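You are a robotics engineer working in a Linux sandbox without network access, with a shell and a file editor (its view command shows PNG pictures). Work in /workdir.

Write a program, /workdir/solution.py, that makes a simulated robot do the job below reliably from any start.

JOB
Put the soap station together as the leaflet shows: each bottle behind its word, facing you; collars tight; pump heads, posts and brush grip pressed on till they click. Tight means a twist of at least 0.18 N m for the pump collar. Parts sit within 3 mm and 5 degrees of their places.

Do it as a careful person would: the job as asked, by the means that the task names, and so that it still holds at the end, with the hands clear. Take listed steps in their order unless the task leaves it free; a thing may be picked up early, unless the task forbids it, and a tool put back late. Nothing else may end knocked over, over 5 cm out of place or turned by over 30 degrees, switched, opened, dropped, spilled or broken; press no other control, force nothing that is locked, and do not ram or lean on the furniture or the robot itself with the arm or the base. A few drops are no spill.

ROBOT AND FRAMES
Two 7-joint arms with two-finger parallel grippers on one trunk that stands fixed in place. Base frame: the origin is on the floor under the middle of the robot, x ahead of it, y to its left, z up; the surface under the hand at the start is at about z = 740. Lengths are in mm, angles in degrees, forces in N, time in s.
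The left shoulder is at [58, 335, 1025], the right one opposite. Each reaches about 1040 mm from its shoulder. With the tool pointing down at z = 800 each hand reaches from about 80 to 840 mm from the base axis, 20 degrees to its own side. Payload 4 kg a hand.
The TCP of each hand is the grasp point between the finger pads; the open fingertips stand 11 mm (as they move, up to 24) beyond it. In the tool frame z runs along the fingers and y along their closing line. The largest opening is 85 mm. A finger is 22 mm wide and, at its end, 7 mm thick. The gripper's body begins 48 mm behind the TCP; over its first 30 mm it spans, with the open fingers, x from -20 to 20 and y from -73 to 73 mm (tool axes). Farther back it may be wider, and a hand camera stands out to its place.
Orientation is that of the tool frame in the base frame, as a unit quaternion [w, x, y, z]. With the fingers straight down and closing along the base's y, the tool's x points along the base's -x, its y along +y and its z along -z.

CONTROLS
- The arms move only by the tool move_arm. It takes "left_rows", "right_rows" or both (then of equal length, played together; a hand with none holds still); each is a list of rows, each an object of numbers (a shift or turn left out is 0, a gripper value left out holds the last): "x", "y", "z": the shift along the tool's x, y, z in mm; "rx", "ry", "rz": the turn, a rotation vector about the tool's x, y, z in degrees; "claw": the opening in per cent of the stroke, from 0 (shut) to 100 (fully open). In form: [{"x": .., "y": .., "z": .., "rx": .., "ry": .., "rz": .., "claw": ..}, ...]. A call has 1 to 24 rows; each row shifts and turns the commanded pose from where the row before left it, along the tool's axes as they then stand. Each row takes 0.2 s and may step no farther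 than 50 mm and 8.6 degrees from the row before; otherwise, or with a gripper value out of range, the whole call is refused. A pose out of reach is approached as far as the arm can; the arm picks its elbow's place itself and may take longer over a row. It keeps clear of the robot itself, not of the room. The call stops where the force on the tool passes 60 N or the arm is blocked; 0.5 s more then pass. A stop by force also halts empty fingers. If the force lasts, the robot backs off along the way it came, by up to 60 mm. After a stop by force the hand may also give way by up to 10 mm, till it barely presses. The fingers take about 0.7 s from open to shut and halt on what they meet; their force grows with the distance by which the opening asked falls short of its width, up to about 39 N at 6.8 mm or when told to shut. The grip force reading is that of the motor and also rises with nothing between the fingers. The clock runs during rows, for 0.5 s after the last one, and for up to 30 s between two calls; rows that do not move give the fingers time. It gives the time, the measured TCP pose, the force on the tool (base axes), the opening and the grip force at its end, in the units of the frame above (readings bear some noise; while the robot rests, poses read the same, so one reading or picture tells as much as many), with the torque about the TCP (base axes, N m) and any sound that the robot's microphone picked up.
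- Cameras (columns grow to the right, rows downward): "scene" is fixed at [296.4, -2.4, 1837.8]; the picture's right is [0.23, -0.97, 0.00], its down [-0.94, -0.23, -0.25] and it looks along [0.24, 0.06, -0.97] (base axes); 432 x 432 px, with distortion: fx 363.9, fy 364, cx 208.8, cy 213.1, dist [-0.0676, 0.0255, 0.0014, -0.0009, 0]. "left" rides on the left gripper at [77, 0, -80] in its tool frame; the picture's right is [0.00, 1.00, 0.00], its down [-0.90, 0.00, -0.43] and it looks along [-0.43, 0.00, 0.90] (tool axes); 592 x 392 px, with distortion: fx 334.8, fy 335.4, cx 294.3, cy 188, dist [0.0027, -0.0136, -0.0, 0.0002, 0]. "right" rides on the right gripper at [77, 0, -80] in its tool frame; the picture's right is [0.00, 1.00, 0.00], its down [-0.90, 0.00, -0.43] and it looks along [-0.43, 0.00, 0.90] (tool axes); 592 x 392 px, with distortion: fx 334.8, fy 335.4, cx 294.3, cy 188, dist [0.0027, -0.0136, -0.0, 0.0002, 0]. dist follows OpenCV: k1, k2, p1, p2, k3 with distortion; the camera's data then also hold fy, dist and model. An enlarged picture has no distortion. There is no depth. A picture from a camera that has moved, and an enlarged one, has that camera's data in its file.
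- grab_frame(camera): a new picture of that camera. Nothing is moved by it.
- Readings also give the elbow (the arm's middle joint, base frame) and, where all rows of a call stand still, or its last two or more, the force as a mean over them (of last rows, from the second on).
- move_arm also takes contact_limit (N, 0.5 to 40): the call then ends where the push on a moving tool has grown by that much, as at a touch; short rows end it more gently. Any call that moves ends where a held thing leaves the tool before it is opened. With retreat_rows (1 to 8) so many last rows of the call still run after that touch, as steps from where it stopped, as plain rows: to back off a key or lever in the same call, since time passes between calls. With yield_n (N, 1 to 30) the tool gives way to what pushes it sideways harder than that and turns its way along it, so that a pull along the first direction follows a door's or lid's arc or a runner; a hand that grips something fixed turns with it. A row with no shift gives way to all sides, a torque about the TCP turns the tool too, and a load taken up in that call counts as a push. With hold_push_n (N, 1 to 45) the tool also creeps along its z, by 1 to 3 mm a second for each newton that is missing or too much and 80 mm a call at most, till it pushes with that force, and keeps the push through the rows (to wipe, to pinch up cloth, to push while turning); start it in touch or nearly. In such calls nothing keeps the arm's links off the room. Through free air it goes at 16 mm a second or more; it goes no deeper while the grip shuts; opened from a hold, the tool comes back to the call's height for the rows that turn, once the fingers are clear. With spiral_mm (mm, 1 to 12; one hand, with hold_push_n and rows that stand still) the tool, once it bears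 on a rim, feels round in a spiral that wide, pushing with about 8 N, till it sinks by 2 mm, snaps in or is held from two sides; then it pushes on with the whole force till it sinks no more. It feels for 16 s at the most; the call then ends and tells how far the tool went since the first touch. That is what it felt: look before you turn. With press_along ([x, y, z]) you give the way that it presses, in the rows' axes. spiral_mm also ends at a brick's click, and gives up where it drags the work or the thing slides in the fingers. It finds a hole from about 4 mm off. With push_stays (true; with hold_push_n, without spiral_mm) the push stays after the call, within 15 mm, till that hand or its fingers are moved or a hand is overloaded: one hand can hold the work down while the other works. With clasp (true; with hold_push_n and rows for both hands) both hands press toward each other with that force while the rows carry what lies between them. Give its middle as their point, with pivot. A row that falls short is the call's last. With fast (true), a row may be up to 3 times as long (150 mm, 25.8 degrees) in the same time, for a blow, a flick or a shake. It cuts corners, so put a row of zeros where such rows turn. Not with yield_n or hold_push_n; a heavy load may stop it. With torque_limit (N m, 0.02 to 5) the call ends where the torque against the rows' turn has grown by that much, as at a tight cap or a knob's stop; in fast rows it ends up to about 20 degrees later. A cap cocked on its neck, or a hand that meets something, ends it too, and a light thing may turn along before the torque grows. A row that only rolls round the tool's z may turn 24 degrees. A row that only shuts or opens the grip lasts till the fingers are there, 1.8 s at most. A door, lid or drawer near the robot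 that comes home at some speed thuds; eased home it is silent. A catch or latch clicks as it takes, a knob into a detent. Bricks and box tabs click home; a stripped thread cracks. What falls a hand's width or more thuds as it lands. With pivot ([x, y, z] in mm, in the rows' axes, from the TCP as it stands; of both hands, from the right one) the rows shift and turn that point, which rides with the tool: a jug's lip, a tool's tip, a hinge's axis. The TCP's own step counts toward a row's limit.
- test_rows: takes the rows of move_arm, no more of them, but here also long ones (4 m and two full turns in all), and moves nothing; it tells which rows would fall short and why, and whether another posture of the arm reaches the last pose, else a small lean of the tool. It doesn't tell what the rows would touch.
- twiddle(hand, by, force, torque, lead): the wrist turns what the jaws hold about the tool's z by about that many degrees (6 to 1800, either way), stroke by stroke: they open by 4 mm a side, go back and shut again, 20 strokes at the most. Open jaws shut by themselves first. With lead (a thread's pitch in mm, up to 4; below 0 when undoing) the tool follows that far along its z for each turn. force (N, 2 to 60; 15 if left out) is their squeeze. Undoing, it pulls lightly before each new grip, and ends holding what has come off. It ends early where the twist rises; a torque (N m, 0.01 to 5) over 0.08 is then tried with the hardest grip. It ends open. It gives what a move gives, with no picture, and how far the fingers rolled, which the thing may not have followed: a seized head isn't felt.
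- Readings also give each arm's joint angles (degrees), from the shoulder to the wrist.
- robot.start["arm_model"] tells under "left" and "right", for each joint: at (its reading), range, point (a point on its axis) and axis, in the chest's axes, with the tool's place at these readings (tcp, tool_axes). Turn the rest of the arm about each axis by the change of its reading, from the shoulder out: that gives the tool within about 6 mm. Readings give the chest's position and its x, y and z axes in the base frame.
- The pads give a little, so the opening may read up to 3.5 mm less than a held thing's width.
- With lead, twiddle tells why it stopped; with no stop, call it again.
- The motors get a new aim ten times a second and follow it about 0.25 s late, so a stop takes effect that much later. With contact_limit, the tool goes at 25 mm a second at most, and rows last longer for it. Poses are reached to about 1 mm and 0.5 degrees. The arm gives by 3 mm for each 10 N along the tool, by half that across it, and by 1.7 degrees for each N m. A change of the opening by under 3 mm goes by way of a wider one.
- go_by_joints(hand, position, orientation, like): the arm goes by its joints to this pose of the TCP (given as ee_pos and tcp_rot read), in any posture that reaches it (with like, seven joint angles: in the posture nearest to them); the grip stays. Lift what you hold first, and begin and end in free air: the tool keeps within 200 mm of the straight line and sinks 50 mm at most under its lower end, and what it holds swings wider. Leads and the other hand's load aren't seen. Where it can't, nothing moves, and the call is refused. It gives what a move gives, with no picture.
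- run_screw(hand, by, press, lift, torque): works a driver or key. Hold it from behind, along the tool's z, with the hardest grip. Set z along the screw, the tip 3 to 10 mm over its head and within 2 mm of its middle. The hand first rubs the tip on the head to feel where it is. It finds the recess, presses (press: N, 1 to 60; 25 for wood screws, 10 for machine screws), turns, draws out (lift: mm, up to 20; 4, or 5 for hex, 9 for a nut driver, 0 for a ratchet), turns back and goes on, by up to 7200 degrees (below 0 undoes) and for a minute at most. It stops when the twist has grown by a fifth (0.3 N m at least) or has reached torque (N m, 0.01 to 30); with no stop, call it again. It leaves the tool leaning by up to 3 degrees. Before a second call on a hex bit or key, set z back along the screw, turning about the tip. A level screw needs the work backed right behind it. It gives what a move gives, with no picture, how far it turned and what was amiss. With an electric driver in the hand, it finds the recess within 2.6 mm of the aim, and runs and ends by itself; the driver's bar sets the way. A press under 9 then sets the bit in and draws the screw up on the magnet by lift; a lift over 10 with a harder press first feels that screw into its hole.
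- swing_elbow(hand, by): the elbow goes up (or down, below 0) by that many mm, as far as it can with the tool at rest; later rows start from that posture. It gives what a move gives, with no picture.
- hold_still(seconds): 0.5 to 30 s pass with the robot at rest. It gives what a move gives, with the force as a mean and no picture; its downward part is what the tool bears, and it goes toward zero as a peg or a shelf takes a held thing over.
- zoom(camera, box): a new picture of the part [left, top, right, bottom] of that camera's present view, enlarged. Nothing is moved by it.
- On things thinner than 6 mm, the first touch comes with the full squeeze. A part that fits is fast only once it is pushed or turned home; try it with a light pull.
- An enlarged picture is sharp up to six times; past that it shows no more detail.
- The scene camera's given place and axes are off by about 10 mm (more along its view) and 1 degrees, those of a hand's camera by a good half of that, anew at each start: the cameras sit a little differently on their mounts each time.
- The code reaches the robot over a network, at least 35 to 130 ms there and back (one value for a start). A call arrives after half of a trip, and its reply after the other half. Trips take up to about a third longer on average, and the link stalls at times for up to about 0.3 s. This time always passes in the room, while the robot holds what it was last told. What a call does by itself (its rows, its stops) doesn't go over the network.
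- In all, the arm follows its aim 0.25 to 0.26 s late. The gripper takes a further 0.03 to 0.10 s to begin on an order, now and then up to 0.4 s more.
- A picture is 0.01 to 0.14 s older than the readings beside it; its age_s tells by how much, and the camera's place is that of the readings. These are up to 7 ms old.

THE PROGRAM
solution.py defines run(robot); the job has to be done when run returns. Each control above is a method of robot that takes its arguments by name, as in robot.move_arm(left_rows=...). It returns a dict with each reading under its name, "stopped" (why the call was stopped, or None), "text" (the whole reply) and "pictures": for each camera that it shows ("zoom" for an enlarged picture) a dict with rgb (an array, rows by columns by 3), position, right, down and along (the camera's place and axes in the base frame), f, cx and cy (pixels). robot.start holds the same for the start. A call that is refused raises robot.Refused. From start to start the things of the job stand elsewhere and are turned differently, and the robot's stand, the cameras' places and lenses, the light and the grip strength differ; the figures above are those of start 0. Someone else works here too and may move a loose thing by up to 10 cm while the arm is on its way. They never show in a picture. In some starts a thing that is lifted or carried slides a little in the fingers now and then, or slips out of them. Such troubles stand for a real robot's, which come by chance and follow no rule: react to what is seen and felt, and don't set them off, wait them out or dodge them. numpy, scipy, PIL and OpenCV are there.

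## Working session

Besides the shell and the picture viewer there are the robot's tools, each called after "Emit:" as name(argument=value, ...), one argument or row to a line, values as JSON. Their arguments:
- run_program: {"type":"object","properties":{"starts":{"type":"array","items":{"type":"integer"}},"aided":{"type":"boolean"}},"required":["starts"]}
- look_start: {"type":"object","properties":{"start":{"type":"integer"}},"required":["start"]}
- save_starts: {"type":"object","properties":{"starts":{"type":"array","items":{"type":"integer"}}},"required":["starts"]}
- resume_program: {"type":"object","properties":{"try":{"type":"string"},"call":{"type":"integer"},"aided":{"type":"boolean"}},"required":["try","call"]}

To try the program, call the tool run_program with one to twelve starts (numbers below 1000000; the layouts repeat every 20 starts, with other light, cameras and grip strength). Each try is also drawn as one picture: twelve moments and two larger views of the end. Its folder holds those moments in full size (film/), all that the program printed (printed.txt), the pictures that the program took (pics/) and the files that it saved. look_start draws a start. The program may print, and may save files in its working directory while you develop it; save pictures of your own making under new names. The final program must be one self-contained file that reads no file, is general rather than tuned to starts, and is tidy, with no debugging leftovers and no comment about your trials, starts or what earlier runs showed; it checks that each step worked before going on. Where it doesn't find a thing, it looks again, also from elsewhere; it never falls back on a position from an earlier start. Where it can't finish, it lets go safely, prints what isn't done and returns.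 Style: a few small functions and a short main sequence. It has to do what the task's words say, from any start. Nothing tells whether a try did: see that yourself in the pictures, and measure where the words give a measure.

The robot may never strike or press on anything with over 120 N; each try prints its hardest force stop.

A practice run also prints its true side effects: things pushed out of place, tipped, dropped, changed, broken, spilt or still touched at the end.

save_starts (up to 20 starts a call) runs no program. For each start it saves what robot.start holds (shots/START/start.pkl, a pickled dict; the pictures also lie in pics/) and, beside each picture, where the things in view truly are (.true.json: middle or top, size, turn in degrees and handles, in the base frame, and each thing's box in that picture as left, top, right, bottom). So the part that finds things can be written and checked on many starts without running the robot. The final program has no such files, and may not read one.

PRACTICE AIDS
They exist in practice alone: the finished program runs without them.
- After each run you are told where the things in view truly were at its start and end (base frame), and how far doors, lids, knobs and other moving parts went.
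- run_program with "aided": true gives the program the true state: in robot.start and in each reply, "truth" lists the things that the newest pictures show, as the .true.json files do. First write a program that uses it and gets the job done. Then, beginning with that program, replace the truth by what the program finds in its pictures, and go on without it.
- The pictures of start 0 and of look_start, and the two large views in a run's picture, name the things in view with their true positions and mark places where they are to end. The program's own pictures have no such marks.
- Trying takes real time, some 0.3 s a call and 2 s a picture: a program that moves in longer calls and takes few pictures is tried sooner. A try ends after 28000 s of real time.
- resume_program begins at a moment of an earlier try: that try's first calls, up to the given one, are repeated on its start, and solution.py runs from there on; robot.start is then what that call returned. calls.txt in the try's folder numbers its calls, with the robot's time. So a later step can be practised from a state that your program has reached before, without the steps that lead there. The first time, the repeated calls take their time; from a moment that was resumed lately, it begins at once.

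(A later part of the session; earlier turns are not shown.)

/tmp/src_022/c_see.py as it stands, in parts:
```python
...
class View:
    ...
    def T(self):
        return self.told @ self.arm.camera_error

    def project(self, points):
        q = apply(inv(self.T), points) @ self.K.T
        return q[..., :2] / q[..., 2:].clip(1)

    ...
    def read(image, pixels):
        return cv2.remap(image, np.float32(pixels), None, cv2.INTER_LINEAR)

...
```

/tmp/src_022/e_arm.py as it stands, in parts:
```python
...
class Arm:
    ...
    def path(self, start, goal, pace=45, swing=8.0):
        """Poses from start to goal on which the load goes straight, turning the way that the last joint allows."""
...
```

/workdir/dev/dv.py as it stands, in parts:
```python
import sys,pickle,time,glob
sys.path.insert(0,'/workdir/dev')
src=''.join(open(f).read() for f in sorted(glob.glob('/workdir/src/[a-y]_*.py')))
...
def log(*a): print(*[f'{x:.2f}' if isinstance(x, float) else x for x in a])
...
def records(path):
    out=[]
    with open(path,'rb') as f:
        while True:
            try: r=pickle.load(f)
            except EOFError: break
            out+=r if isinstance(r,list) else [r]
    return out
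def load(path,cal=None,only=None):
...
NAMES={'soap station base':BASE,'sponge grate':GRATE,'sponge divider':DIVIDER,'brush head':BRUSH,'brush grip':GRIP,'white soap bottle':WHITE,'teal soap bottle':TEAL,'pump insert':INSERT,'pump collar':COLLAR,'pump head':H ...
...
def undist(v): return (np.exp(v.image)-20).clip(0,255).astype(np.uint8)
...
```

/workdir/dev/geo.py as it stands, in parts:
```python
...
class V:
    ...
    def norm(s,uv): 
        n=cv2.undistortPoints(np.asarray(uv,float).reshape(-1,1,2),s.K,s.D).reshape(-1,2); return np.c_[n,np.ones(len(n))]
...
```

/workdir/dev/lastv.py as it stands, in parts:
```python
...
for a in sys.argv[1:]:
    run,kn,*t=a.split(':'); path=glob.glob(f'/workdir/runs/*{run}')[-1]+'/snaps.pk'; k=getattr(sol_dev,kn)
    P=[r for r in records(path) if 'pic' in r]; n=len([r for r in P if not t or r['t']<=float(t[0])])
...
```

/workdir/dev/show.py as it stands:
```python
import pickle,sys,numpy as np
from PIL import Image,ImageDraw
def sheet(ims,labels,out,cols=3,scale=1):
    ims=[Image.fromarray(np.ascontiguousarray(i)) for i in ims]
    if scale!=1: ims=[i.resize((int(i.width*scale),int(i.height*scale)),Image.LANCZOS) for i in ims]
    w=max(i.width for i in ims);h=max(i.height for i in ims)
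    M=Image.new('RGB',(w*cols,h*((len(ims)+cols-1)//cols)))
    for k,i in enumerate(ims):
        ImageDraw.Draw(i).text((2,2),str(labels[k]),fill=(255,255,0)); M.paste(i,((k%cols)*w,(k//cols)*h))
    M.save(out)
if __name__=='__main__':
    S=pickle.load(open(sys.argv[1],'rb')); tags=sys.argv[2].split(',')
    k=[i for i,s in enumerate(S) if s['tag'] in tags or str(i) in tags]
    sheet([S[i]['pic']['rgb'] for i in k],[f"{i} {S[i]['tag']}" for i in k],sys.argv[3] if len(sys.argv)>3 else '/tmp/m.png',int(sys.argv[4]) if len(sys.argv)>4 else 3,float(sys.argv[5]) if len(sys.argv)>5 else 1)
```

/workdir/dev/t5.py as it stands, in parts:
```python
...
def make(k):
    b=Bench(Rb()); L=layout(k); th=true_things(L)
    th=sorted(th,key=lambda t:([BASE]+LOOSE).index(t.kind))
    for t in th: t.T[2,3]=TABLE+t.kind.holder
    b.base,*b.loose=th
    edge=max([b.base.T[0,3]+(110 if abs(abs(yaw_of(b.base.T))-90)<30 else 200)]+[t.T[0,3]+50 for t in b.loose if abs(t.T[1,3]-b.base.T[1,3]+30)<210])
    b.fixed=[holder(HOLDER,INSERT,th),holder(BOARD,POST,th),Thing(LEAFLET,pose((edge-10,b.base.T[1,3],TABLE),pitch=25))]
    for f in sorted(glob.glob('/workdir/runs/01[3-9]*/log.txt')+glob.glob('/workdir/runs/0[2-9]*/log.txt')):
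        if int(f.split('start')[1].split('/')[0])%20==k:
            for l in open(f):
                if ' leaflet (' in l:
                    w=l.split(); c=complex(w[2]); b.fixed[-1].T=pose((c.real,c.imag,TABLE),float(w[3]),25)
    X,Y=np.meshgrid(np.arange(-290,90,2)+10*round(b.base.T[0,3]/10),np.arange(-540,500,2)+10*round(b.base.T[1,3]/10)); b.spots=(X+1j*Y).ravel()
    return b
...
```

```bash
cd /workdir; cat > dev/drops.py <<'EOF'
# summary of drops in a drop-test run
import sys,glob,re,pickle
sys.path.insert(0,'/workdir/dev')
from dv import *
for d in sorted(glob.glob(f'/workdir/runs/{sys.argv[1]}*')):
    L=open(d+'/log.txt').read().split('\n'); P=[r for r in records(d+'/snaps.pk') if 'pic' in r]
    print('==',d[-8:])
    for i,l in enumerate(L):
        if 'DROPPED' in l or 'left the tool' in l and 'DROPPED' not in L[i+2]+L[i+1]+L[i+3]:
            t=float(l.split()[0]); end=next((m for m in L[i:] if ' STEP ' in m or 'FAILED' in m or ' cpu ' in m),L[-2]); t1=float(end.split()[0])
            kn=next(m for m in L[i:] if 'LOST' in m).split()[2]; k=getattr(sol_dev,kn)
            tr={(tuple(x['centre']),x['tilt']) for p in [p for p in P if t<=p['t']<=t1][:3] for x in p['truth'] or [] if NAMES.get(x['name']) is k}
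            seg=[m for m in L[i:] if m and m.split()[0].isdigit() and float(m.split()[0])<=t1]
            print(re.sub(' +',' ',l)[:58],'->',[(tuple(int(v) for v in c),a) for c,a in tr][:2],f'{t1-t:.0f}s', 'plans',sum('PLAN' in m for m in seg),'lost',sum('LOST' in m for m in seg),'FAIL' if 'FAILED' in end else 'ok')
EOF
python dev/drops.py 023
```

```text
== start140
 312 DROPPED TEAL [465.3 99.5 758.4] 0.18 -> [((468, 114, 795), 0)] 83s plans 1 lost 1 ok
 480 DROPPED INSERT [567.3 6. 885. ] 0.91 -> [((610, -88, 836), 0), ((572, 51, 775), 99)] 44s plans 1 lost 1 FAIL
 701 DROPPED HEAD [ 507. -125.2 820.1] 0.51 -> [((519, -23, 749), 0), ((425, 346, 749), 0)] 56s plans 2 lost 1 ok
 823 DROPPED POST [ 717. -122.1 757.9] 0.56 -> [((675, 168, 833), 0), ((714, -142, 799), 0)] 58s plans 1 lost 1 ok
== start141
 183 DROPPED DIVIDER [537.9 44.1 804.4] 0.93 -> [((544, 53, 781), 99)] 31s plans 1 lost 1 FAIL
 243 DROPPED BRUSH [344.3 1.8 758. ] 0.26 -> [((334, 0, 762), 0)] 59s plans 1 lost 1 ok
 446 DROPPED INSERT [525.3 336.6 859.4] 0.07 -> [((490, 339, 749), 83), ((563, 307, 810), 0)] 76s plans 1 lost 1 ok
 600 DROPPED COLLAR [ 499. -107. 919.4] 0.90 -> [((691, 215, 749), 0), ((490, -105, 783), 0)] 202s plans 3 lost 2 ok
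 652 DROPPED COLLAR [617.7 105.1 810.9] 0.49 -> [((658, 123, 757), 144), ((490, -105, 783), 0)] 150s plans 2 lost 1 ok
 965 DROPPED HEAD [410.3 177.1 757.6] 0.12 -> [((415, 238, 749), 180), ((439, 97, 749), 0)] 1112s plans 11 lost 12 FAIL
1902 DROPPED HEAD [457.8 -70.1 860.4] 0.62 -> [((442, 274, 749), 180), ((470, -51, 749), 89)] 175s plans 2 lost 3 FAIL
2128 DROPPED POST [643.8 -15.5 798.8] 0.80 -> [((646, -34, 799), 0), ((491, -308, 811), 0)] 82s plans 1 lost 1 ok
== start142
 426 DROPPED INSERT [599.2 -52.7 796.8] 0.56 -> [((617, -115, 749), 83), ((651, 260, 810), 0)] 108s plans 2 lost 2 FAIL
 488 DROPPED INSERT [582.7 -55.4 798.7] 0.50 -> [((589, -296, 750), 83), ((617, -115, 749), 83)] 46s plans 1 lost 1 FAIL
 788 DROPPED POST [ 611.7 -137.1 790.1] 0.68 -> [((486, -302, 811), 0), ((614, -85, 770), 66)] 118s plans 2 lost 2 ok
 840 DROPPED POST [587.9 101.4 811.2] 0.93 -> [((596, 86, 799), 0), ((614, -85, 770), 66)] 66s plans 1 lost 1 ok
== start145
 132 DROPPED GRATE [ 472. -194. 797.] 0.62 -> [((459, -216, 754), 0)] 59s plans 2 lost 1 ok
 292 DROPPED GRIP [463.3 -81. 757.3] 0.14 -> [((464, -87, 756), 0)] 65s plans 2 lost 1 ok
 378 DROPPED WHITE [348.3 204.1 784. ] 0.38 -> [((375, 317, 766), 90)] 208s plans 5 lost 3 ok
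 608 r [ 482.2 -184.6 886.4] F [ 0.3 0.7 -0.1] w 0.20 j [  -> [((465, -177, 795), 0)] 71s plans 1 lost 1 ok
 711 DROPPED INSERT [472.5 -89.6 757.1] 0.63 -> [((615, 181, 810), 0), ((480, -106, 749), 83)] 153s plans 3 lost 2 ok
 772 DROPPED INSERT [ 521.4 -134.6 870.2] 0.87 -> [((517, -177, 749), 83), ((447, -63, 749), 83)] 92s plans 2 lost 1 ok
1104 DROPPED COLLAR [481.2 230.8 759.1] 0.36 -> [((577, -165, 858), 0), ((489, 243, 749), 0)] 143s plans 3 lost 1 ok
1306 DROPPED HEAD [382. 10.7 757.9] 0.29 -> [((377, 31, 749), 0), ((564, -164, 894), 0)] 60s plans 1 lost 1 ok
1395 DROPPED POST [ 613.9 -280.9 790.1] 0.22 -> [((604, -363, 811), 0), ((612, -291, 811), 0)] 63s plans 2 lost 1 ok
== start147
 159 DROPPED DIVIDER [617.8 -69.7 799. ] 0.55 -> [((623, -59, 777), 90)] 29s plans 1 lost 1 FAIL
 218 DROPPED BRUSH [464.8 -21.2 755.5] 0.47 -> [((462, -39, 762), 0)] 62s plans 1 lost 1 ok
 316 DROPPED GRIP [447.9 -46.2 757.3] 0.54 -> [((442, -53, 756), 0)] 61s plans 2 lost 1 ok
1250 l [470.9 318.2 975.2] F [ 0.3 -0.6 0.3] w 0.00 j [-21 -> [((484, 293, 795), 0)] 321s plans 3 lost 4 FAIL
1623 DROPPED TEAL [558.3 -39. 798.9] 0.76 -> [((448, 37, 774), 90)] 33s plans 1 lost 1 FAIL
1695 DROPPED POST [ 600.8 -399.2 789.4] 0.07 -> [((552, -381, 756), 101), ((622, -353, 811), 0)] 104s plans 3 lost 2 ok
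1739 DROPPED POST [ 604.9 -291.7 790.6] 0.26 -> [((605, -317, 811), 0), ((552, -380, 756), 101)] 60s plans 2 lost 1 ok
1907 r [ 539.9 -305. 866.1] F [ 0.1 0. -0.1] w 0.10 j [ -8 -> [((497, -295, 748), 90), ((669, 137, 833), 0)] 56s plans 1 lost 1 ok
== start150
 380 DROPPED INSERT [640.9 -13.7 758.1] 0.67 -> [((555, 330, 810), 0), ((648, 1, 749), 83)] 80s plans 1 lost 1 ok
 713 DROPPED POST [ 578.1 -276.7 816.4] 0.13 -> [((549, -258, 811), 0), ((487, -273, 757), 102)] 116s plans 3 lost 2 ok
 770 DROPPED POST [593.7 119.5 799. ] 0.94 -> [((603, 95, 799), 0), ((486, -273, 757), 102)] 59s plans 2 lost 1 ok
1043 DROPPED RAIL [426.7 54.1 834.3] 0.60 -> [((413, 44, 746), 0)] 20s plans 0 lost 1 FAIL
```

```bash
cd /workdir && grep -n "STEP\|FAILED" runs/023_start150/log.txt | sed -n 7,12p; python dev/lg.py 023_start150 425 540 'again .* 0\.[0-4]. \[|test'; echo; python dev/lg.py 023_start150 1040 1080 'again .* 0\.[0-4]. \['
```

```text
390: 350 STEP DISHES insert
492: 460 STEP HANDS insert
574: 522 FAILED HANDS insert I lost sight of a part
575: 522 STEP DISHES collar
650: 659 STEP DISHES pump head
694: 692 STEP left post
442 FIT hand INSERT 0.78 [526.6 -103.9 946.3] yaw -26.1 tilt 0.6 | off [-0.4 2.1 -0.7] true yaw 55.00 tilt 0
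442 held 0.28 0.78
442 FIT refit TEAL 0.91 [525. -103.7 807. ] yaw -86.2 tilt 0.0 | off [0. 1.3 0. ] true yaw -86.00 tilt 0
457 l [522.6 -101.3 892.7] F [-0.2 0. 0.2] w 13.40 ["TOUCH's line, as far along as the tool got"]
457 touch 0 [0.7 -0.9 0.4]
460 FIT seated INSERT 0.72 [525.9 -105. 836.8] yaw -26.5 tilt 0.7 | off [-0.1 1. 0.8] true yaw 56.00 tilt 0
460 off its seat [0.7 -0.5 0.8 0.2 0.6 0. ] [72.4]
460 STEP HANDS insert
468 PLAN INSERT right 0.81 tilts 8 8 winds 151.40 139.50 to [320. -27.7 769.1] 83.40
474 FIT refit INSERT 0.82 [647.1 0.5 749.5] yaw -122.6 tilt 83.4 | off [-0.9 -0.5 0.5] true yaw 144.00 tilt 83
481 LOST INSERT
522 FAILED HANDS insert I lost sight of a part
522 STEP DISHES collar

1043 DROPPED RAIL [426.7 54.1 834.3] 0.60
1043 LOST RAIL
1063 FIT again 0.77 0 RAIL 0.89 [412.5 44.8 746. ] yaw 72.1 tilt 0.0 | off [-0.5 0.8 0. ] true yaw 72.00 tilt 0
1063 FIT again 0.77 0.12 RAIL 0.90 [412.5 44.9 746.2] yaw 72.1 tilt 0.0 | off [-0.5 0.9 0.2] true yaw 72.00 tilt 0
1063 FIT again 0.37 0 RAIL 0.62 [407.5 29.4 746. ] yaw 72.1 tilt 0.0 | off [-5.5 -14.6 0. ] true yaw 72.00 tilt 0
1063 FIT again 0.37 0.12 RAIL 0.62 [407.5 29.5 746.3] yaw 72.1 tilt 0.0 | off [-5.5 -14.5 0.3] true yaw 72.00 tilt 0
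1063 FIT again 0.28 0.12 RAIL 0.90 [412.5 44.9 746.2] yaw 72.1 tilt 0.0 | off [-0.5 0.9 0.2] true yaw 72.00 tilt 0
1063 FIT again 0.20 0.12 RAIL 0.62 [407.3 28.8 746.2] yaw 72.1 tilt 0.0 | off [-5.7 -15.2 0.2] true yaw 72.00 tilt 0
1063 FAILED cloth rail I find no way to put a part down anew
1078 cpu 217.68
```

```bash
cd /workdir && V=1 python dev/lg.py 023_start150 468 500 'again' | cut -c1-170; python dev/lg.py 023_start150 378 420 'again .* 0\.[0-4]. \[|test'; python dev/lg.py 023_start150 1000 1042 'again .* 0\.[0-4]. \[|test'; cat dev/lastv.py dev/pics.py
```

```text
468 l [391.5 570.8 1047.6] F [-0.3 0.2 -0.4] w 24.40 j [-34 14 2 90 -1 76 4]
468 move [390. 570. 1050.] err [1.7 0.2 2.4 -0.2 -0.3 0.2]
468 test right 10 every row is in reach
468 PLAN INSERT right 0.81 tilts 8 8 winds 151.40 139.50 to [320. -27.7 769.1] 83.40
473 r [637.1 -15.7 934.8] F [-0.4 0.1 0.1] w 29.70 j [15 51 -29 53 20 73 20]
473 move [637.7 -14.2 937.4] err [-1.9 0.3 2.3 -0.1 -0.2 -0.1]
474 r [637.2 -14. 798.7] F [0.2 0.1 0.7] w 29.70 j [16 59 -26 63 22 55 18]
474 move [637.7 -14.2 802.3] err [-0.6 -0.5 3.6 -0.3 -0.3 -0. ]
474 picture 56
474 FIT refit INSERT 0.82 [647.1 0.5 749.5] yaw -122.6 tilt 83.4 | off [-0.9 -0.5 0.5] true yaw 144.00 tilt 83
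476 r [637.4 -14.3 795. ] F [-0.1 0. -0.8] w 29.70 j [16 59 -26 64 22 54 18]
476 move [637.6 -14.4 796.3] err [-0.2 -0.3 1.4 -0.2 -0.3 -0.1]
477 r [636.9 -15.1 767.7] F [-0.4 0.2 0.4] w 29.70 j [15 61 -25 65 22 52 18]
477 move [637.6 -14.4 769.1] err [-1.1 -0.3 1.2 0.2 -0.1 -0.1]
478 r [637.2 -13.5 768.5] F [0.1 -0.5 0. ] w 24.40 j [15 61 -26 64 24 52 17]
480 r [637.3 -13.7 768.4] F [0.4 -0.3 -0.4] w 24.40 j [15 61 -26 64 24 52 17]
481 r [637.4 -13.2 803.1] F [-0.4 -0.6 -0.2] w 24.40 j [15 59 -27 63 22 56 18]
481 move [637.2 -14.7 802.3] err [1.5 -0.7 -0.5 0.2 0. -0. ]
481 LOST INSERT
482 r [635.7 -14.8 938. ] F [0. 0.3 0.2] w 24.40 j [15 51 -28 54 19 72 20]
482 move [637.2 -14.6 937.4] err [-0.9 -1.2 -0.7 0.2 0. -0.1]
486 r [389.9 -570.4 1049.3] F [-0.1 0.7 0.7] w 24.40 j [-43 15 -8 89 2 76 28]
486 move [390. -570. 1050.] err [-0.1 0.4 0.7 0.5 0.1 0. ]
491 l [595.5 105.3 956.5] F [-0.1 -0.7 0.4] w 85.30 j [3 42 -41 72 31 70 102]
492 l [616.8 54.3 964.5] F [0.6 -1.1 0.2] w 85.30 j [7 47 -44 62 34 74 118]
492 move [616.4 54.7 964.2] err [-0.3 -0.6 -0.2 -0. -0.1 0.1]
492 picture 57
494 l [616.7 54.1 967.1] F [-0.5 -0.1 -0.2] w 85.30 j [7 47 -44 62 34 74 118]
494 move [616.4 54.3 967.3] err [-0.2 -0.2 0.2 -0.1 -0.1 -0. ]
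498 l [659.2 43.8 972.1] F [0.6 0.9 -1.5] w 85.30 j [17 45 -20 56 16 69 16]
498 move [657.8 44.2 971.8] err [1.1 -0.8 -0. -0.2 0. 0. ]
498 picture 58
380 DROPPED INSERT [640.9 -13.7 758.1] 0.67
380 LOST INSERT
400 FIT again 0.51 0 INSERT 0.84 [647.2 0.7 749.5] yaw -122.5 tilt 83.4 | off [-0.8 -0.3 0.5] true yaw 144.00 tilt 83
400 FIT again 0.51 0.12 INSERT 0.84 [647.2 0.7 749.5] yaw -122.5 tilt 83.4 | off [-0.8 -0.3 0.5] true yaw 144.00 tilt 83
400 FIT again 0.26 0 INSERT 0.56 [647.4 2.3 759.8] yaw -121.2 tilt 105.0 | off [-0.6 1.3 10.8] true yaw 144.00 tilt 83
400 FIT again 0.26 0.12 INSERT 0.58 [647.7 2.4 756. ] yaw -122.0 tilt 98.6 | off [-0.3 1.4 7. ] true yaw 144.00 tilt 83
400 FIT again 0.20 0.12 INSERT 0.84 [647.2 0.8 749.6] yaw -122.5 tilt 83.4 | off [-0.8 -0.2 0.6] true yaw 144.00 tilt 83
416 PLAN INSERT left 1.29 tilts 15 15 winds 169.50 176.84 to [522.6 -100.7 893. ] 0.00
1001 FIT hand POST 0.71 [583.6 16. 869.3] yaw -46.4 tilt 0.4 | off [0.6 1. 0.3] true yaw -62.00 tilt 0
1001 held 0.57 0.71
1001 FIT refit BASE 0.83 [531.2 14.4 764. ] yaw -86.6 tilt 0.0 | off [0.2 0.4 0. ] true yaw -87.00 tilt 0
1008 l [572.4 27.2 841.7] F [-0.3 0. -0.1] w 14.10 ["TOUCH's line, as far along as the tool got"]
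1008 touch 0 [0.3 -0.3 1.6]
1010 l [572.4 27.3 840.6] F [-0.1 -0.3 0.3] w 14.10 ['heard: snap', "TOUCH's line, as far along as the tool got"]
1010 touch 1 [0.9 -0.6 0.6]
1013 FIT seated POST 0.92 [583.5 15.8 832.3] yaw -46.6 tilt 0.2 | off [0.5 0.8 -0.7] true yaw -62.00 tilt 0
1013 off its seat [-0.1 0.2 -0.7 -0.1 0.2 0. ] [91.7]
1013 STEP cloth rail
1019 PLAN RAIL right 0.78 tilts 0 0 winds 149.68 125.45 to [579. 85.5 905.4] 0.00
1026 FIT refit RAIL 0.81 [391.5 -280.4 746. ] yaw 39.6 tilt 0.0 | off [-0.5 -0.4 0. ] true yaw 40.00 tilt 0
# crops of the last views round a truth thing: lastv.py run:KIND[:t] ...
import sys; sys.path.insert(0,'/workdir/dev')
from dv import *
ims=[];lab=[]
for a in sys.argv[1:]:
    run,kn,*t=a.split(':'); path=glob.glob(f'/workdir/runs/*{run}')[-1]+'/snaps.pk'; k=getattr(sol_dev,kn)
    P=[r for r in records(path) if 'pic' in r]; n=len([r for r in P if not t or r['t']<=float(t[0])])
    V,_=load(path,'run',set(range(n-5,n))); got=0
    for v in [v for v in V if v]:
        tr=[x for x in v.truth if NAMES.get(x['name']) is k and x['tilt']>8]
        if not tr or got>1: continue
        c=v.project(np.array([tr[0]['centre']],float))[0].astype(int); im=cv2.copyMakeBorder(undist(v),80,80,80,80,0)
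        ims.append(cv2.resize(im[c[1]:c[1]+160,c[0]:c[0]+160],None,fx=2,fy=2,interpolation=cv2.INTER_CUBIC)); lab.append(f"{a} tilt {tr[0]['tilt']}"); got+=1
sheet(ims,lab,'/tmp/m.png',6)
import sys; sys.path.insert(0,'/workdir/dev')
from dv import *
# pics.py cols scale run:t0:t1 ... -> /tmp/m.png raw pictures
cols,scale=int(sys.argv[1]),float(sys.argv[2]); ims=[];names=[]
for a in sys.argv[3:]:
    run,t0,t1=a.split(':'); P=[r for r in records(glob.glob(f'/workdir/runs/*{run}')[-1]+'/snaps.pk') if 'pic' in r]
    for i,r in enumerate(P):
        if float(t0)<=r['t']<=float(t1): ims.append(cv2.resize(r['pic']['rgb'],None,fx=scale,fy=scale,interpolation=cv2.INTER_AREA if scale<1 else cv2.INTER_CUBIC)); names.append(f"{run[-2:]} t{r['t']:.0f} #{i}")
sheet(ims,names,'/tmp/m.png',cols)
```

```bash
cd /workdir && python dev/lg.py 023_start147 1885 2010 'again .* 0\.[0-4]. \[|test' | cut -c1-160;  V=1 python dev/lg.py 023_start147 1895 1908 'again' | cut -c1-170
```

```text
1895 FIT refit POST 0.58 [548. -379.8 747.4] yaw 161.5 tilt 90.0 | off [-0. -0.8 -8.6] true yaw 69.00 tilt 100
1907 r [539.9 -305. 866.1] F [0.1 0. -0.1] w 0.10 ['the held thing left the tool; the commanded pose is now the measured one']
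1907 LOST POST
1920 FIT again 0.58 0 POST 0.82 [497.4 -295.3 747.4] yaw -107.3 tilt 90.0 | off [0.4 -0.3 -0.6] true yaw -17.00 tilt 90
1920 FIT again 0.58 0.12 POST 0.82 [497.5 -295.4 747.8] yaw -107.2 tilt 89.5 | off [0.5 -0.4 -0.2] true yaw -17.00 tilt 90
1920 FIT again 0.40 0 POST 0.57 [501. -296.6 759.4] yaw -107.9 tilt 90.0 | off [4. -1.6 11.4] true yaw -17.00 tilt 90
1920 FIT again 0.40 0.12 POST 0.73 [498.4 -295.6 750.2] yaw -108.8 tilt 93.5 | off [1.4 -0.6 2.2] true yaw -17.00 tilt 90
1920 FIT again 0.36 0 POST 0.64 [492.4 -311.9 747.4] yaw -107.0 tilt 90.0 | off [-4.6 -16.9 -0.6] true yaw -17.00 tilt 90
1920 FIT again 0.36 0.12 POST 0.63 [492.5 -311.9 748.1] yaw -107.0 tilt 89.9 | off [-4.5 -16.9 0.1] true yaw -17.00 tilt 90
1920 FIT again 0.33 0 POST 0.58 [502.2 -298.5 762. ] yaw -114.9 tilt 108.0 | off [5.2 -3.5 14. ] true yaw -17.00 tilt 90
1920 FIT again 0.33 0.12 POST 0.62 [500.7 -297.9 757.6] yaw -113.8 tilt 105.3 | off [3.7 -2.9 9.6] true yaw -17.00 tilt 90
1920 FIT again 0.31 0.12 POST 0.51 [558.1 -96.4 784.6] yaw -92.0 tilt 91.1 | off [61.1 198.6 36.6] true yaw -17.00 tilt 90
1920 FIT again 0.29 0 POST 0.50 [505.7 -286.3 765.3] yaw 67.6 tilt 72.0 | off [8.7 8.7 17.3] true yaw -17.00 tilt 90
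1920 FIT again 0.29 0.12 POST 0.55 [503.7 -288.7 757.9] yaw 67.5 tilt 77.1 | off [6.7 6.3 9.9] true yaw -17.00 tilt 90
1920 FIT again 0.28 0.12 POST 0.60 [504. -278.5 750.8] yaw 75.3 tilt 97.2 | off [7. 16.5 2.8] true yaw -17.00 tilt 90
1920 FIT again 0.25 0.12 POST 0.50 [506.9 -278.9 758.3] yaw -113.4 tilt 105.1 | off [9.9 16.1 10.3] true yaw -17.00 tilt 90
1920 PLAN POST right 2.48 tilts 45 45 winds 107.32 62.04 to [649.2 6. 873.7] 0.00
1937 FIT refit POST 0.78 [497.6 -295.4 747.4] yaw -107.0 tilt 90.0 | off [0.6 -0.4 -0.6] true yaw -17.00 tilt 90
1952 FIT hand POST 0.78 [666. -4. 868.6] yaw -32.5 tilt 0.8 | off [1. -1. 0.6] true yaw 104.00 tilt 1
1952 held 0.67 0.78
1952 FIT refit BASE 0.71 [612.3 -0.4 764. ] yaw -91.5 tilt 0.0 | off [-0.7 -0.4 0. ] true yaw -92.00 tilt 0
1958 r [648. 6.4 889.7] F [-1.3 0.1 0.1] w 14.20 ["TOUCH's line, as far along as the tool got"]
1958 touch 0 [0.1 0.3 15. ]
1961 r [649. 5.8 875.5] F [0.6 -0.4 1. ] w 14.20 ['heard: snap', "TOUCH's line, as far along as the tool got"]
1961 touch 1 [1.8 -0.6 1. ]
1963 FIT seated POST 0.83 [664.9 -4.1 833.3] yaw -31.5 tilt 0.3 | off [-0.1 -1.1 0.3] true yaw 104.00 tilt 0
1963 off its seat [0.5 -0.1 0.3 -0.1 0.3 -0. ] [82.7]
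1963 STEP cloth rail
1968 PLAN RAIL left 0.64 tilts 15 15 winds 177.52 112.13 to [666.2 71. 907.4] 0.00
1975 FIT refit RAIL 0.95 [392.8 -135.5 746. ] yaw 122.5 tilt 0.0 | off [-1.2 0.5 0. ] true yaw 123.00 tilt 0
1992 FIT hand RAIL 0.81 [663.7 67.7 923.3] yaw 88.6 tilt 0.5 | off [-1.3 0.7 1.3] true yaw 89.00 tilt 0
1992 held 0.94 0.81
1992 FIT refit BASE 0.64 [611.6 0.2 764. ] yaw -91.7 tilt 0.0 | off [-1.4 0.2 0. ] true yaw -92.00 tilt 0
2001 l [666.4 71.5 907.8] F [0.2 0.2 0.3] w 18.00 ["TOUCH's line, as far along as the tool got"]
2001 touch 0 [0.6 0.1 0.5]
2003 FIT seated RAIL 0.88 [665.6 66.5 886.3] yaw 88.2 tilt 0.2 | off [-1.4 0.5 1.3] true yaw 88.00 tilt 0
2003 off its seat [-0.1 0. 1.3 0.2 -0. -0.1] [88.3]
2008 cpu 313.30
1895 r [512.6 -368.8 792.1] F [-0.2 0.6 0.5] w 31.00 j [19 36 22 133 4 -15 -29]
1895 move [512. -368.2 793.1] err [0.2 0.4 1.2 0.1 -0.2 0.1]
1895 picture 152
1895 FIT refit POST 0.58 [548. -379.8 747.4] yaw 161.5 tilt 90.0 | off [-0. -0.8 -8.6] true yaw 69.00 tilt 100
1896 r [512.5 -368. 786.2] F [-0.2 0.1 0.1] w 31.00 j [17 37 21 134 6 -18 -28]
1896 move [512.4 -367.9 787.1] err [-0.3 0.1 0.8 0.1 -0.2 -0.1]
1898 r [513.2 -368.5 766.8] F [0.3 0.2 -0.6] w 31.00 j [17 41 20 134 6 -21 -29]
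1898 move [512.4 -367.9 768.2] err [0.1 0.4 1.7 0.2 -0.2 -0.2]
1899 r [513.2 -368.5 766.9] F [-0.1 -0.1 0.3] w 14.10 j [17 41 20 134 6 -21 -29]
1899 picture 153
1902 r [512.5 -367.2 847.1] F [0.2 0.5 0.1] w 14.10 j [20 26 23 132 6 -5 -26]
1902 move [512.8 -368.3 845.7] err [0.2 -0.9 -1.5 0.1 -0.1 -0.1]
1907 r [539.9 -305. 866.1] F [0.1 0. -0.1] w 0.10 j [-8 44 -30 86 32 70 29] ['the held thing left the tool; the commanded pose is now the measured one']
1907 move [649. 6.1 908. ] err [-0.3 -321.5 84.3 52.8 37. 69.9]
1907 LOST POST
```

```bash
cd /workdir && python - <<'EOF'
import re
s=open('dev/lastv.py').read()
s=s.replace("[0].astype(int); im","[0].astype(int).clip(0,(591,391)); im").replace("n-5,n","n-4,n").replace("got>1","got>0")
open('dev/lastv.py','w').write(s)
EOF
python dev/lastv.py 023_start140:INSERT:524 023_start141:DIVIDER:214 023_start141:COLLAR:680 023_start141:HEAD:990 023_start141:HEAD:1925 023_start142:INSERT:445 023_start142:POST:812 023_start147:DIVIDER:188 023_start147:TEAL:1656 023_start147:POST:1716 023_start150:POST:735 023_start142:INSERT:510
```

```text
(no output)
```

View /tmp/m.png

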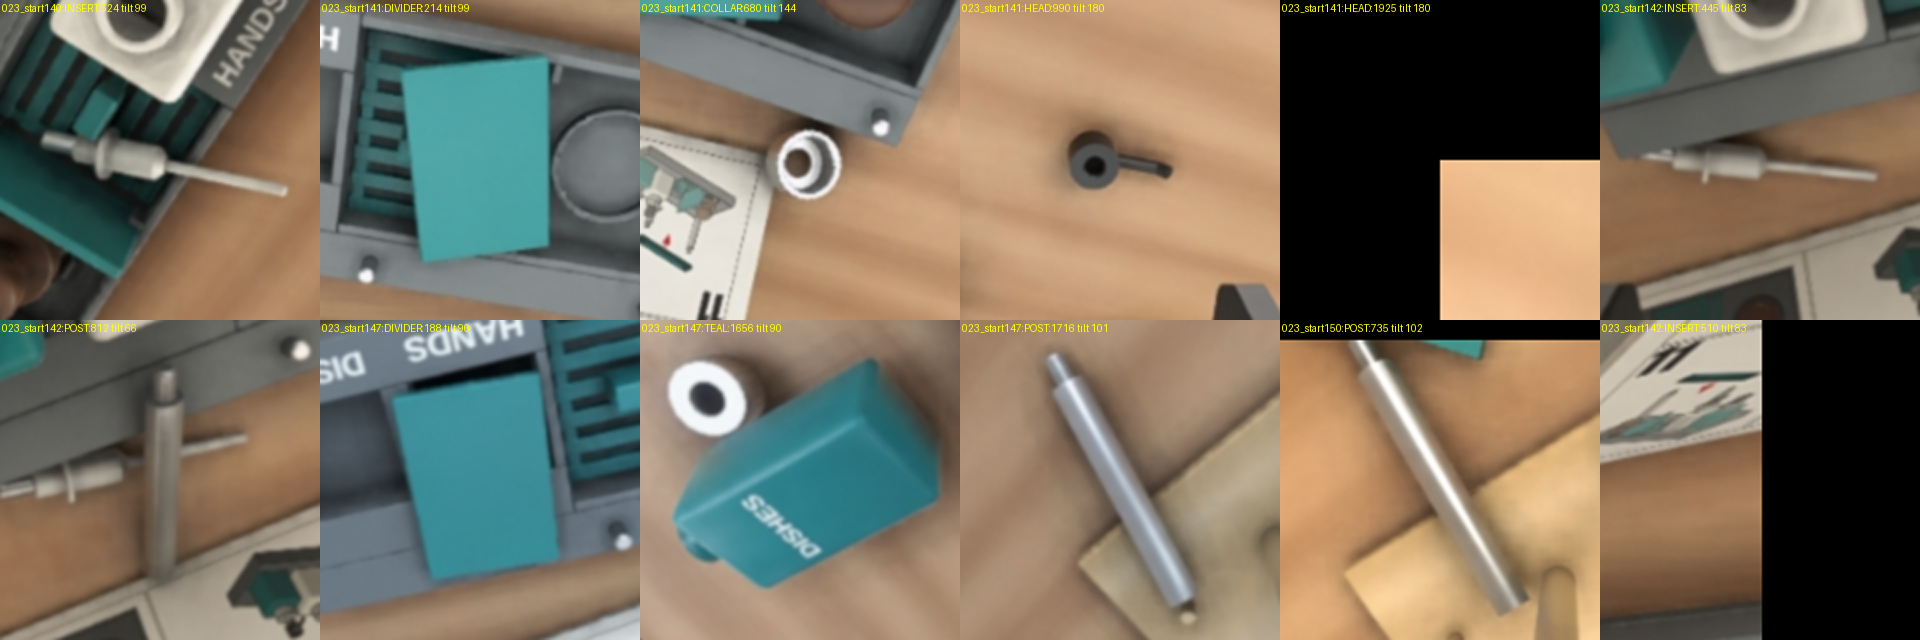

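```bash
cd /workdir && for a in "023_start147 1696 1730" "023_start147 1800 1894" "023_start140 481 524" "023_start147 1624 1656" "023_start141 966 1030"; do echo "== $a"; python dev/lg.py $a 'test|again .* 0\.[0-3]. \[|again .* nan' | cut -c1-125 | sed 's/ | off/|/; s/FIT //' | head -14; done
```

```text
== 023_start147 1696 1730
1708 again 0.47 0 POST 0.59 [551.1 -383.1 747.4] yaw 159.7 tilt 90.0| [-0.9 -2.1 -8.6] true yaw 70.00 tilt 101
1708 again 0.47 0.12 POST 0.69 [551.9 -382.1 752.9] yaw 161.6 tilt 99.3| [-0.1 -1.1 -3.1] true yaw 70.00 tilt 101
1708 again 0.46 0 POST 0.45 [551.1 -381.4 762. ] yaw 161.3 tilt 108.0| [-0.9 -0.4 6. ] true yaw 70.00 tilt 101
1708 again 0.46 0.12 POST 0.69 [552.4 -381.6 756.3] yaw 162.2 tilt 101.5| [0.4 -0.6 0.3] true yaw 70.00 tilt 101
1708 again 0.43 0 POST 0.58 [551.6 -380.6 759.4] yaw 159.7 tilt 90.0| [-0.4 0.4 3.4] true yaw 70.00 tilt 101
1708 again 0.43 0.12 POST 0.69 [551.9 -382.1 753.1] yaw 161.7 tilt 99.4| [-0.1 -1.1 -2.9] true yaw 70.00 tilt 101
1708 again 0.39 0 POST 0.46 [565.1 -384.4 765.3] yaw -16.5 tilt 72.0| [13.1 -3.4 9.3] true yaw 70.00 tilt 101
1708 again 0.39 0.12 POST 0.65 [564.3 -385.4 759. ] yaw -17.9 tilt 78.4| [12.3 -4.4 3. ] true yaw 70.00 tilt 101
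1708 again 0.35 0 POST 0.60 [570.5 -387.6 759.4] yaw -20.3 tilt 90.0| [18.5 -6.6 3.4] true yaw 70.00 tilt 101
1708 again 0.35 0.12 POST 0.60 [569.7 -387.9 756.6] yaw -18.8 tilt 83.0| [17.7 -6.9 0.6] true yaw 70.00 tilt 101
1708 again 0.33 0 POST 0.63 [571.4 -390.7 747.4] yaw -20.4 tilt 90.0| [19.4 -9.7 -8.6] true yaw 70.00 tilt 101
1708 again 0.33 0.12 POST 0.59 [571.2 -388.6 756. ] yaw -18.5 tilt 81.3| [19.2 -7.6 -0. ] true yaw 70.00 tilt 101
1708 again 0.33 0 POST 0.52 [571.1 -387.4 762. ] yaw 163.1 tilt 108.0| [19.1 -6.4 6. ] true yaw 70.00 tilt 101
1708 again 0.33 0.12 POST 0.56 [569.4 -387.1 759.8] yaw 162.2 tilt 102.9| [17.4 -6.1 3.8] true yaw 70.00 tilt 101
== 023_start147 1800 1894
1807 refit POST 0.63 [552.1 -381. 747.4] yaw 162.1 tilt 90.0| [0.1 -1. -8.6] true yaw 70.00 tilt 101
1828 hand POST 0.52 [665.7 -5. 871.8] yaw -31.6 tilt 0.8| [8.7 -6. 0.8] true yaw -108.00 tilt 11
1828 held 0.51 0.52
1828 refit BASE 0.83 [613.7 -0.4 764. ] yaw -92.1 tilt 0.0| [0.7 -0.4 0. ] true yaw -92.00 tilt 0
1834 r [647.7 6.7 871.9] F [-0.6 0.8 -0.3] w 14.50 ["TOUCH's line, as far along as the tool got"]
1834 touch 0 [1. -0.4 1.1]
1836 r [648.6 7.2 871. ] F [0.9 -1. 1.8] w 14.50 ["TOUCH's line, as far along as the tool got"]
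1836 touch 1 [1.7 -0.8 0.2]
1840 touch 2 [2.4 -1.2 -0.2]
1843 touch 3 [3. -1.6 -1.3]
1846 touch 4 [2.6 -1.5 -2.7]
1850 touch 5 [-0.7 -0.3 -12.6]
1850 LOST POST
1862 hand POST 0.49 [550.9 -380.4 781.3] yaw 162.0 tilt 89.6| [1.9 -1.4 -12.7] true yaw 67.00 tilt 109
== 023_start140 481 524
503 again 0.11 0 INSERT 0.55 [570. -54.3 798.9] yaw 87.6 tilt 68.0| [-40. 33.7 -37.1] true yaw 70.00 tilt 0
503 again 0.11 0.12 INSERT 0.57 [569.9 -54.3 797.9] yaw 87.4 tilt 66.7| [-40.1 33.7 -38.1] true yaw 70.00 tilt 0
503 again 0.09 0 INSERT 0.45 [573.4 -33.4 793.8] yaw -93.9 tilt 105.0| [-36.6 54.6 -42.2] true yaw 70.00 tilt 0
503 again 0.09 0.12 INSERT 0.48 [573.6 -34. 789.5] yaw -94.3 tilt 104.4| [-36.4 54. -46.5] true yaw 70.00 tilt 0
503 again 0.09 0.12 INSERT 0.42 [655.6 90.1 792.1] yaw 94.3 tilt 67.8| [83.6 39.1 17.1] true yaw 85.00 tilt 99
503 again 0.07 0 INSERT 0.40 [619.4 43.9 810. ] yaw 1.9 tilt 0.0| [47.4 -7.1 35. ] true yaw 85.00 tilt 99
503 again 0.07 0.12 INSERT 0.41 [619.4 43.9 810.1] yaw 2.8 tilt 0.0| [47.4 -7.1 35.1] true yaw 85.00 tilt 99
524 again 0.28 0 INSERT 0.41 [859. 217.2 761.5] yaw 15.0 tilt 83.4| [287. 166.2 -13.5] true yaw 85.00 tilt 99
524 again 0.28 0.12 INSERT 0.44 [858.5 217.1 761.2] yaw 15.5 tilt 84.6| [286.5 166.1 -13.8] true yaw 85.00 tilt 99
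524 again 0.25 0.12 INSERT 0.41 [861.1 219.1 758.1] yaw 14.2 tilt 82.2| [289.1 168.1 -16.9] true yaw 85.00 tilt 99
524 again 0.24 0 INSERT 0.41 [919.4 243.7 783.5] yaw 20.0 tilt 83.4| [347.4 192.7 8.5] true yaw 85.00 tilt 99
524 again 0.24 0.12 INSERT 0.47 [912.2 239.8 789. ] yaw 20.5 tilt 77.4| [340.2 188.8 14. ] true yaw 85.00 tilt 99
524 again 0.24 0 INSERT 0.46 [832.4 199.3 783.5] yaw 15.5 tilt 83.4| [260.4 148.3 8.5] true yaw 85.00 tilt 99
524 again 0.24 0.12 INSERT 0.45 [834.9 201.1 781. ] yaw 14.8 tilt 81.9| [262.9 150.1 6. ] true yaw 85.00 tilt 99
== 023_start147 1624 1656
1637 again 0.36 0 TEAL 0.42 [447. 32.2 766. ] yaw 172.4 tilt 90.0| [-1. -4.8 -8. ] true yaw 83.00 tilt 90
1637 again 0.36 0.12 TEAL 0.41 [447.6 32.1 768.2] yaw 172.6 tilt 91.1| [-0.4 -4.9 -5.8] true yaw 83.00 tilt 90
1656 again 0.43 0 TEAL 0.45 [446.7 32.2 766. ] yaw 173.1 tilt 90.0| [-1.3 -4.8 -8. ] true yaw 83.00 tilt 90
1656 again 0.43 0.12 TEAL 0.46 [446.8 32.2 769.9] yaw 173.1 tilt 90.6| [-1.2 -4.8 -4.1] true yaw 83.00 tilt 90
1656 again 0.27 0.12 TEAL 0.46 [446.2 33.4 771.7] yaw 171.5 tilt 88.5| [-1.8 -3.6 -2.3] true yaw 83.00 tilt 90
1656 FAILED DISHES bottle I lost sight of a part
1656 STEP left post
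1656 PLAN POST right 1.17 tilts 30 30 winds 153.38 169.24 to [661.9 130.6 875.2] 0.00
== 023_start141 966 1030
984 again 0.35 0 HEAD 0.85 [416.5 238.3 749.5] yaw -176.6 tilt 0.0| [1.5 0.3 0.5] true yaw 5.00 tilt 180
984 again 0.35 0.12 HEAD 0.84 [416.4 238.3 749.2] yaw -176.3 tilt 0.0| [1.4 0.3 0.2] true yaw 5.00 tilt 180
984 again 0.28 0.12 HEAD 0.45 [526.2 156.1 764.4] yaw 106.7 tilt 0.0| [87.2 59.1 15.4] true yaw 133.00 tilt 0
984 again 0.26 0 HEAD 0.40 [529.4 155.7 749.5] yaw 101.8 tilt 0.0| [90.4 58.7 0.5] true yaw 133.00 tilt 0
984 again 0.26 0.12 HEAD 0.43 [528.2 156.3 753.3] yaw 99.0 tilt 0.0| [89.2 59.3 4.3] true yaw 133.00 tilt 0
984 again 0.24 0 HEAD 0.50 [550.6 153.4 783.5] yaw -104.3 tilt 0.0| [111.6 56.4 34.5] true yaw 133.00 tilt 0
984 again 0.24 0.12 HEAD 0.48 [551.1 153.3 782. ] yaw -104.6 tilt 0.0| [112.1 56.3 33. ] true yaw 133.00 tilt 0
984 again 0.24 0 HEAD 0.44 [575.6 154.2 761.5] yaw -105.2 tilt 0.0| [136.6 57.2 12.5] true yaw 133.00 tilt 0
984 again 0.24 0.12 HEAD 0.41 [573.5 154.6 764.8] yaw -103.2 tilt 0.0| [134.5 57.6 15.8] true yaw 133.00 tilt 0
984 again 0.22 0 HEAD 0.53 [525.5 147.4 783.5] yaw 108.3 tilt 0.0| [86.5 50.4 34.5] true yaw 133.00 tilt 0
984 again 0.22 0.12 HEAD 0.50 [525.4 147.4 783.6] yaw 108.4 tilt 0.0| [86.4 50.4 34.6] true yaw 133.00 tilt 0
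984 PLAN HEAD left 0.58 tilts 15 15 winds 90.02 200.24 to [533.3 -103.5 912. ] 0.00
997 refit HEAD 0.57 [415.8 238.5 749.5] yaw -174.0 tilt 0.0| [0.8 0.5 0.5] true yaw 5.00 tilt 180
1016 hand HEAD 0.63 [520.9 -105.5 929.8] yaw -92.3 tilt 0.3| [-0.1 -0.5 -0.2] true yaw 85.00 tilt 179
```

```bash
cd /workdir && cat > /tmp/v.py <<'EOF'
import sys; sys.path.insert(0,'/workdir/dev')
from dv import *
path='/workdir/runs/023_start141/snaps.pk'
P=[r for r in records(path) if 'pic' in r]
idx=[i for i,r in enumerate(P) if (975<=r['t']<=1020 or 1905<r['t']<2080)]
V,_=load(path,'run',set(idx)); ims=[];lab=[]
for v in [v for v in V if v]:
    for x in v.truth:
        if x['name']=='pump head' and x['tilt']>20 and (v.t<1100 or x['tilt']<150):
            c=v.project(np.array([x['centre']],float))[0]; d=norm(v.T[:3,3]-x['centre']); r=int(335*40/d)
            if not (10<c[0]<580 and 10<c[1]<380): continue
            im=cv2.copyMakeBorder(undist(v),r,r,r,r,0); c=c.astype(int)
            im=cv2.resize(im[c[1]:c[1]+2*r,c[0]:c[0]+2*r],(300,300),interpolation=cv2.INTER_CUBIC)
            ims.append((255*(im/255.)**.6).astype(np.uint8)); lab.append(f"t{v.t:.0f} tilt {x['tilt']} d{d:.0f}"); print(v.t,x)
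sheet(ims[:15],lab[:15],'/tmp/m.png',5)
EOF
python /tmp/v.py | cut -c1-220 | sed -n '1p;6,8p'
```

```text
976.4 {'name': 'pump head', 'centre': [415.0, 238.0, 749.0], 'size': [25.0, 54.0, 19.0], 'yaw': 5.0, 'tilt': 180, 'foot_top_z': [740.0, 759.0]}
1015.5 {'name': 'pump head', 'centre': [521.0, -105.0, 930.0], 'size': [25.0, 54.0, 19.0], 'yaw': 85.0, 'tilt': 179, 'foot_top_z': [920.0, 940.0]}
1906.1 {'name': 'pump head', 'centre': [470.0, -51.0, 749.0], 'size': [25.0, 54.0, 19.0], 'yaw': 62.0, 'tilt': 89, 'foot_top_z': [731.0, 767.0]}
1910.0 {'name': 'pump head', 'centre': [470.0, -51.0, 749.0], 'size': [25.0, 54.0, 19.0], 'yaw': 62.0, 'tilt': 89, 'foot_top_z': [731.0, 767.0]}
```

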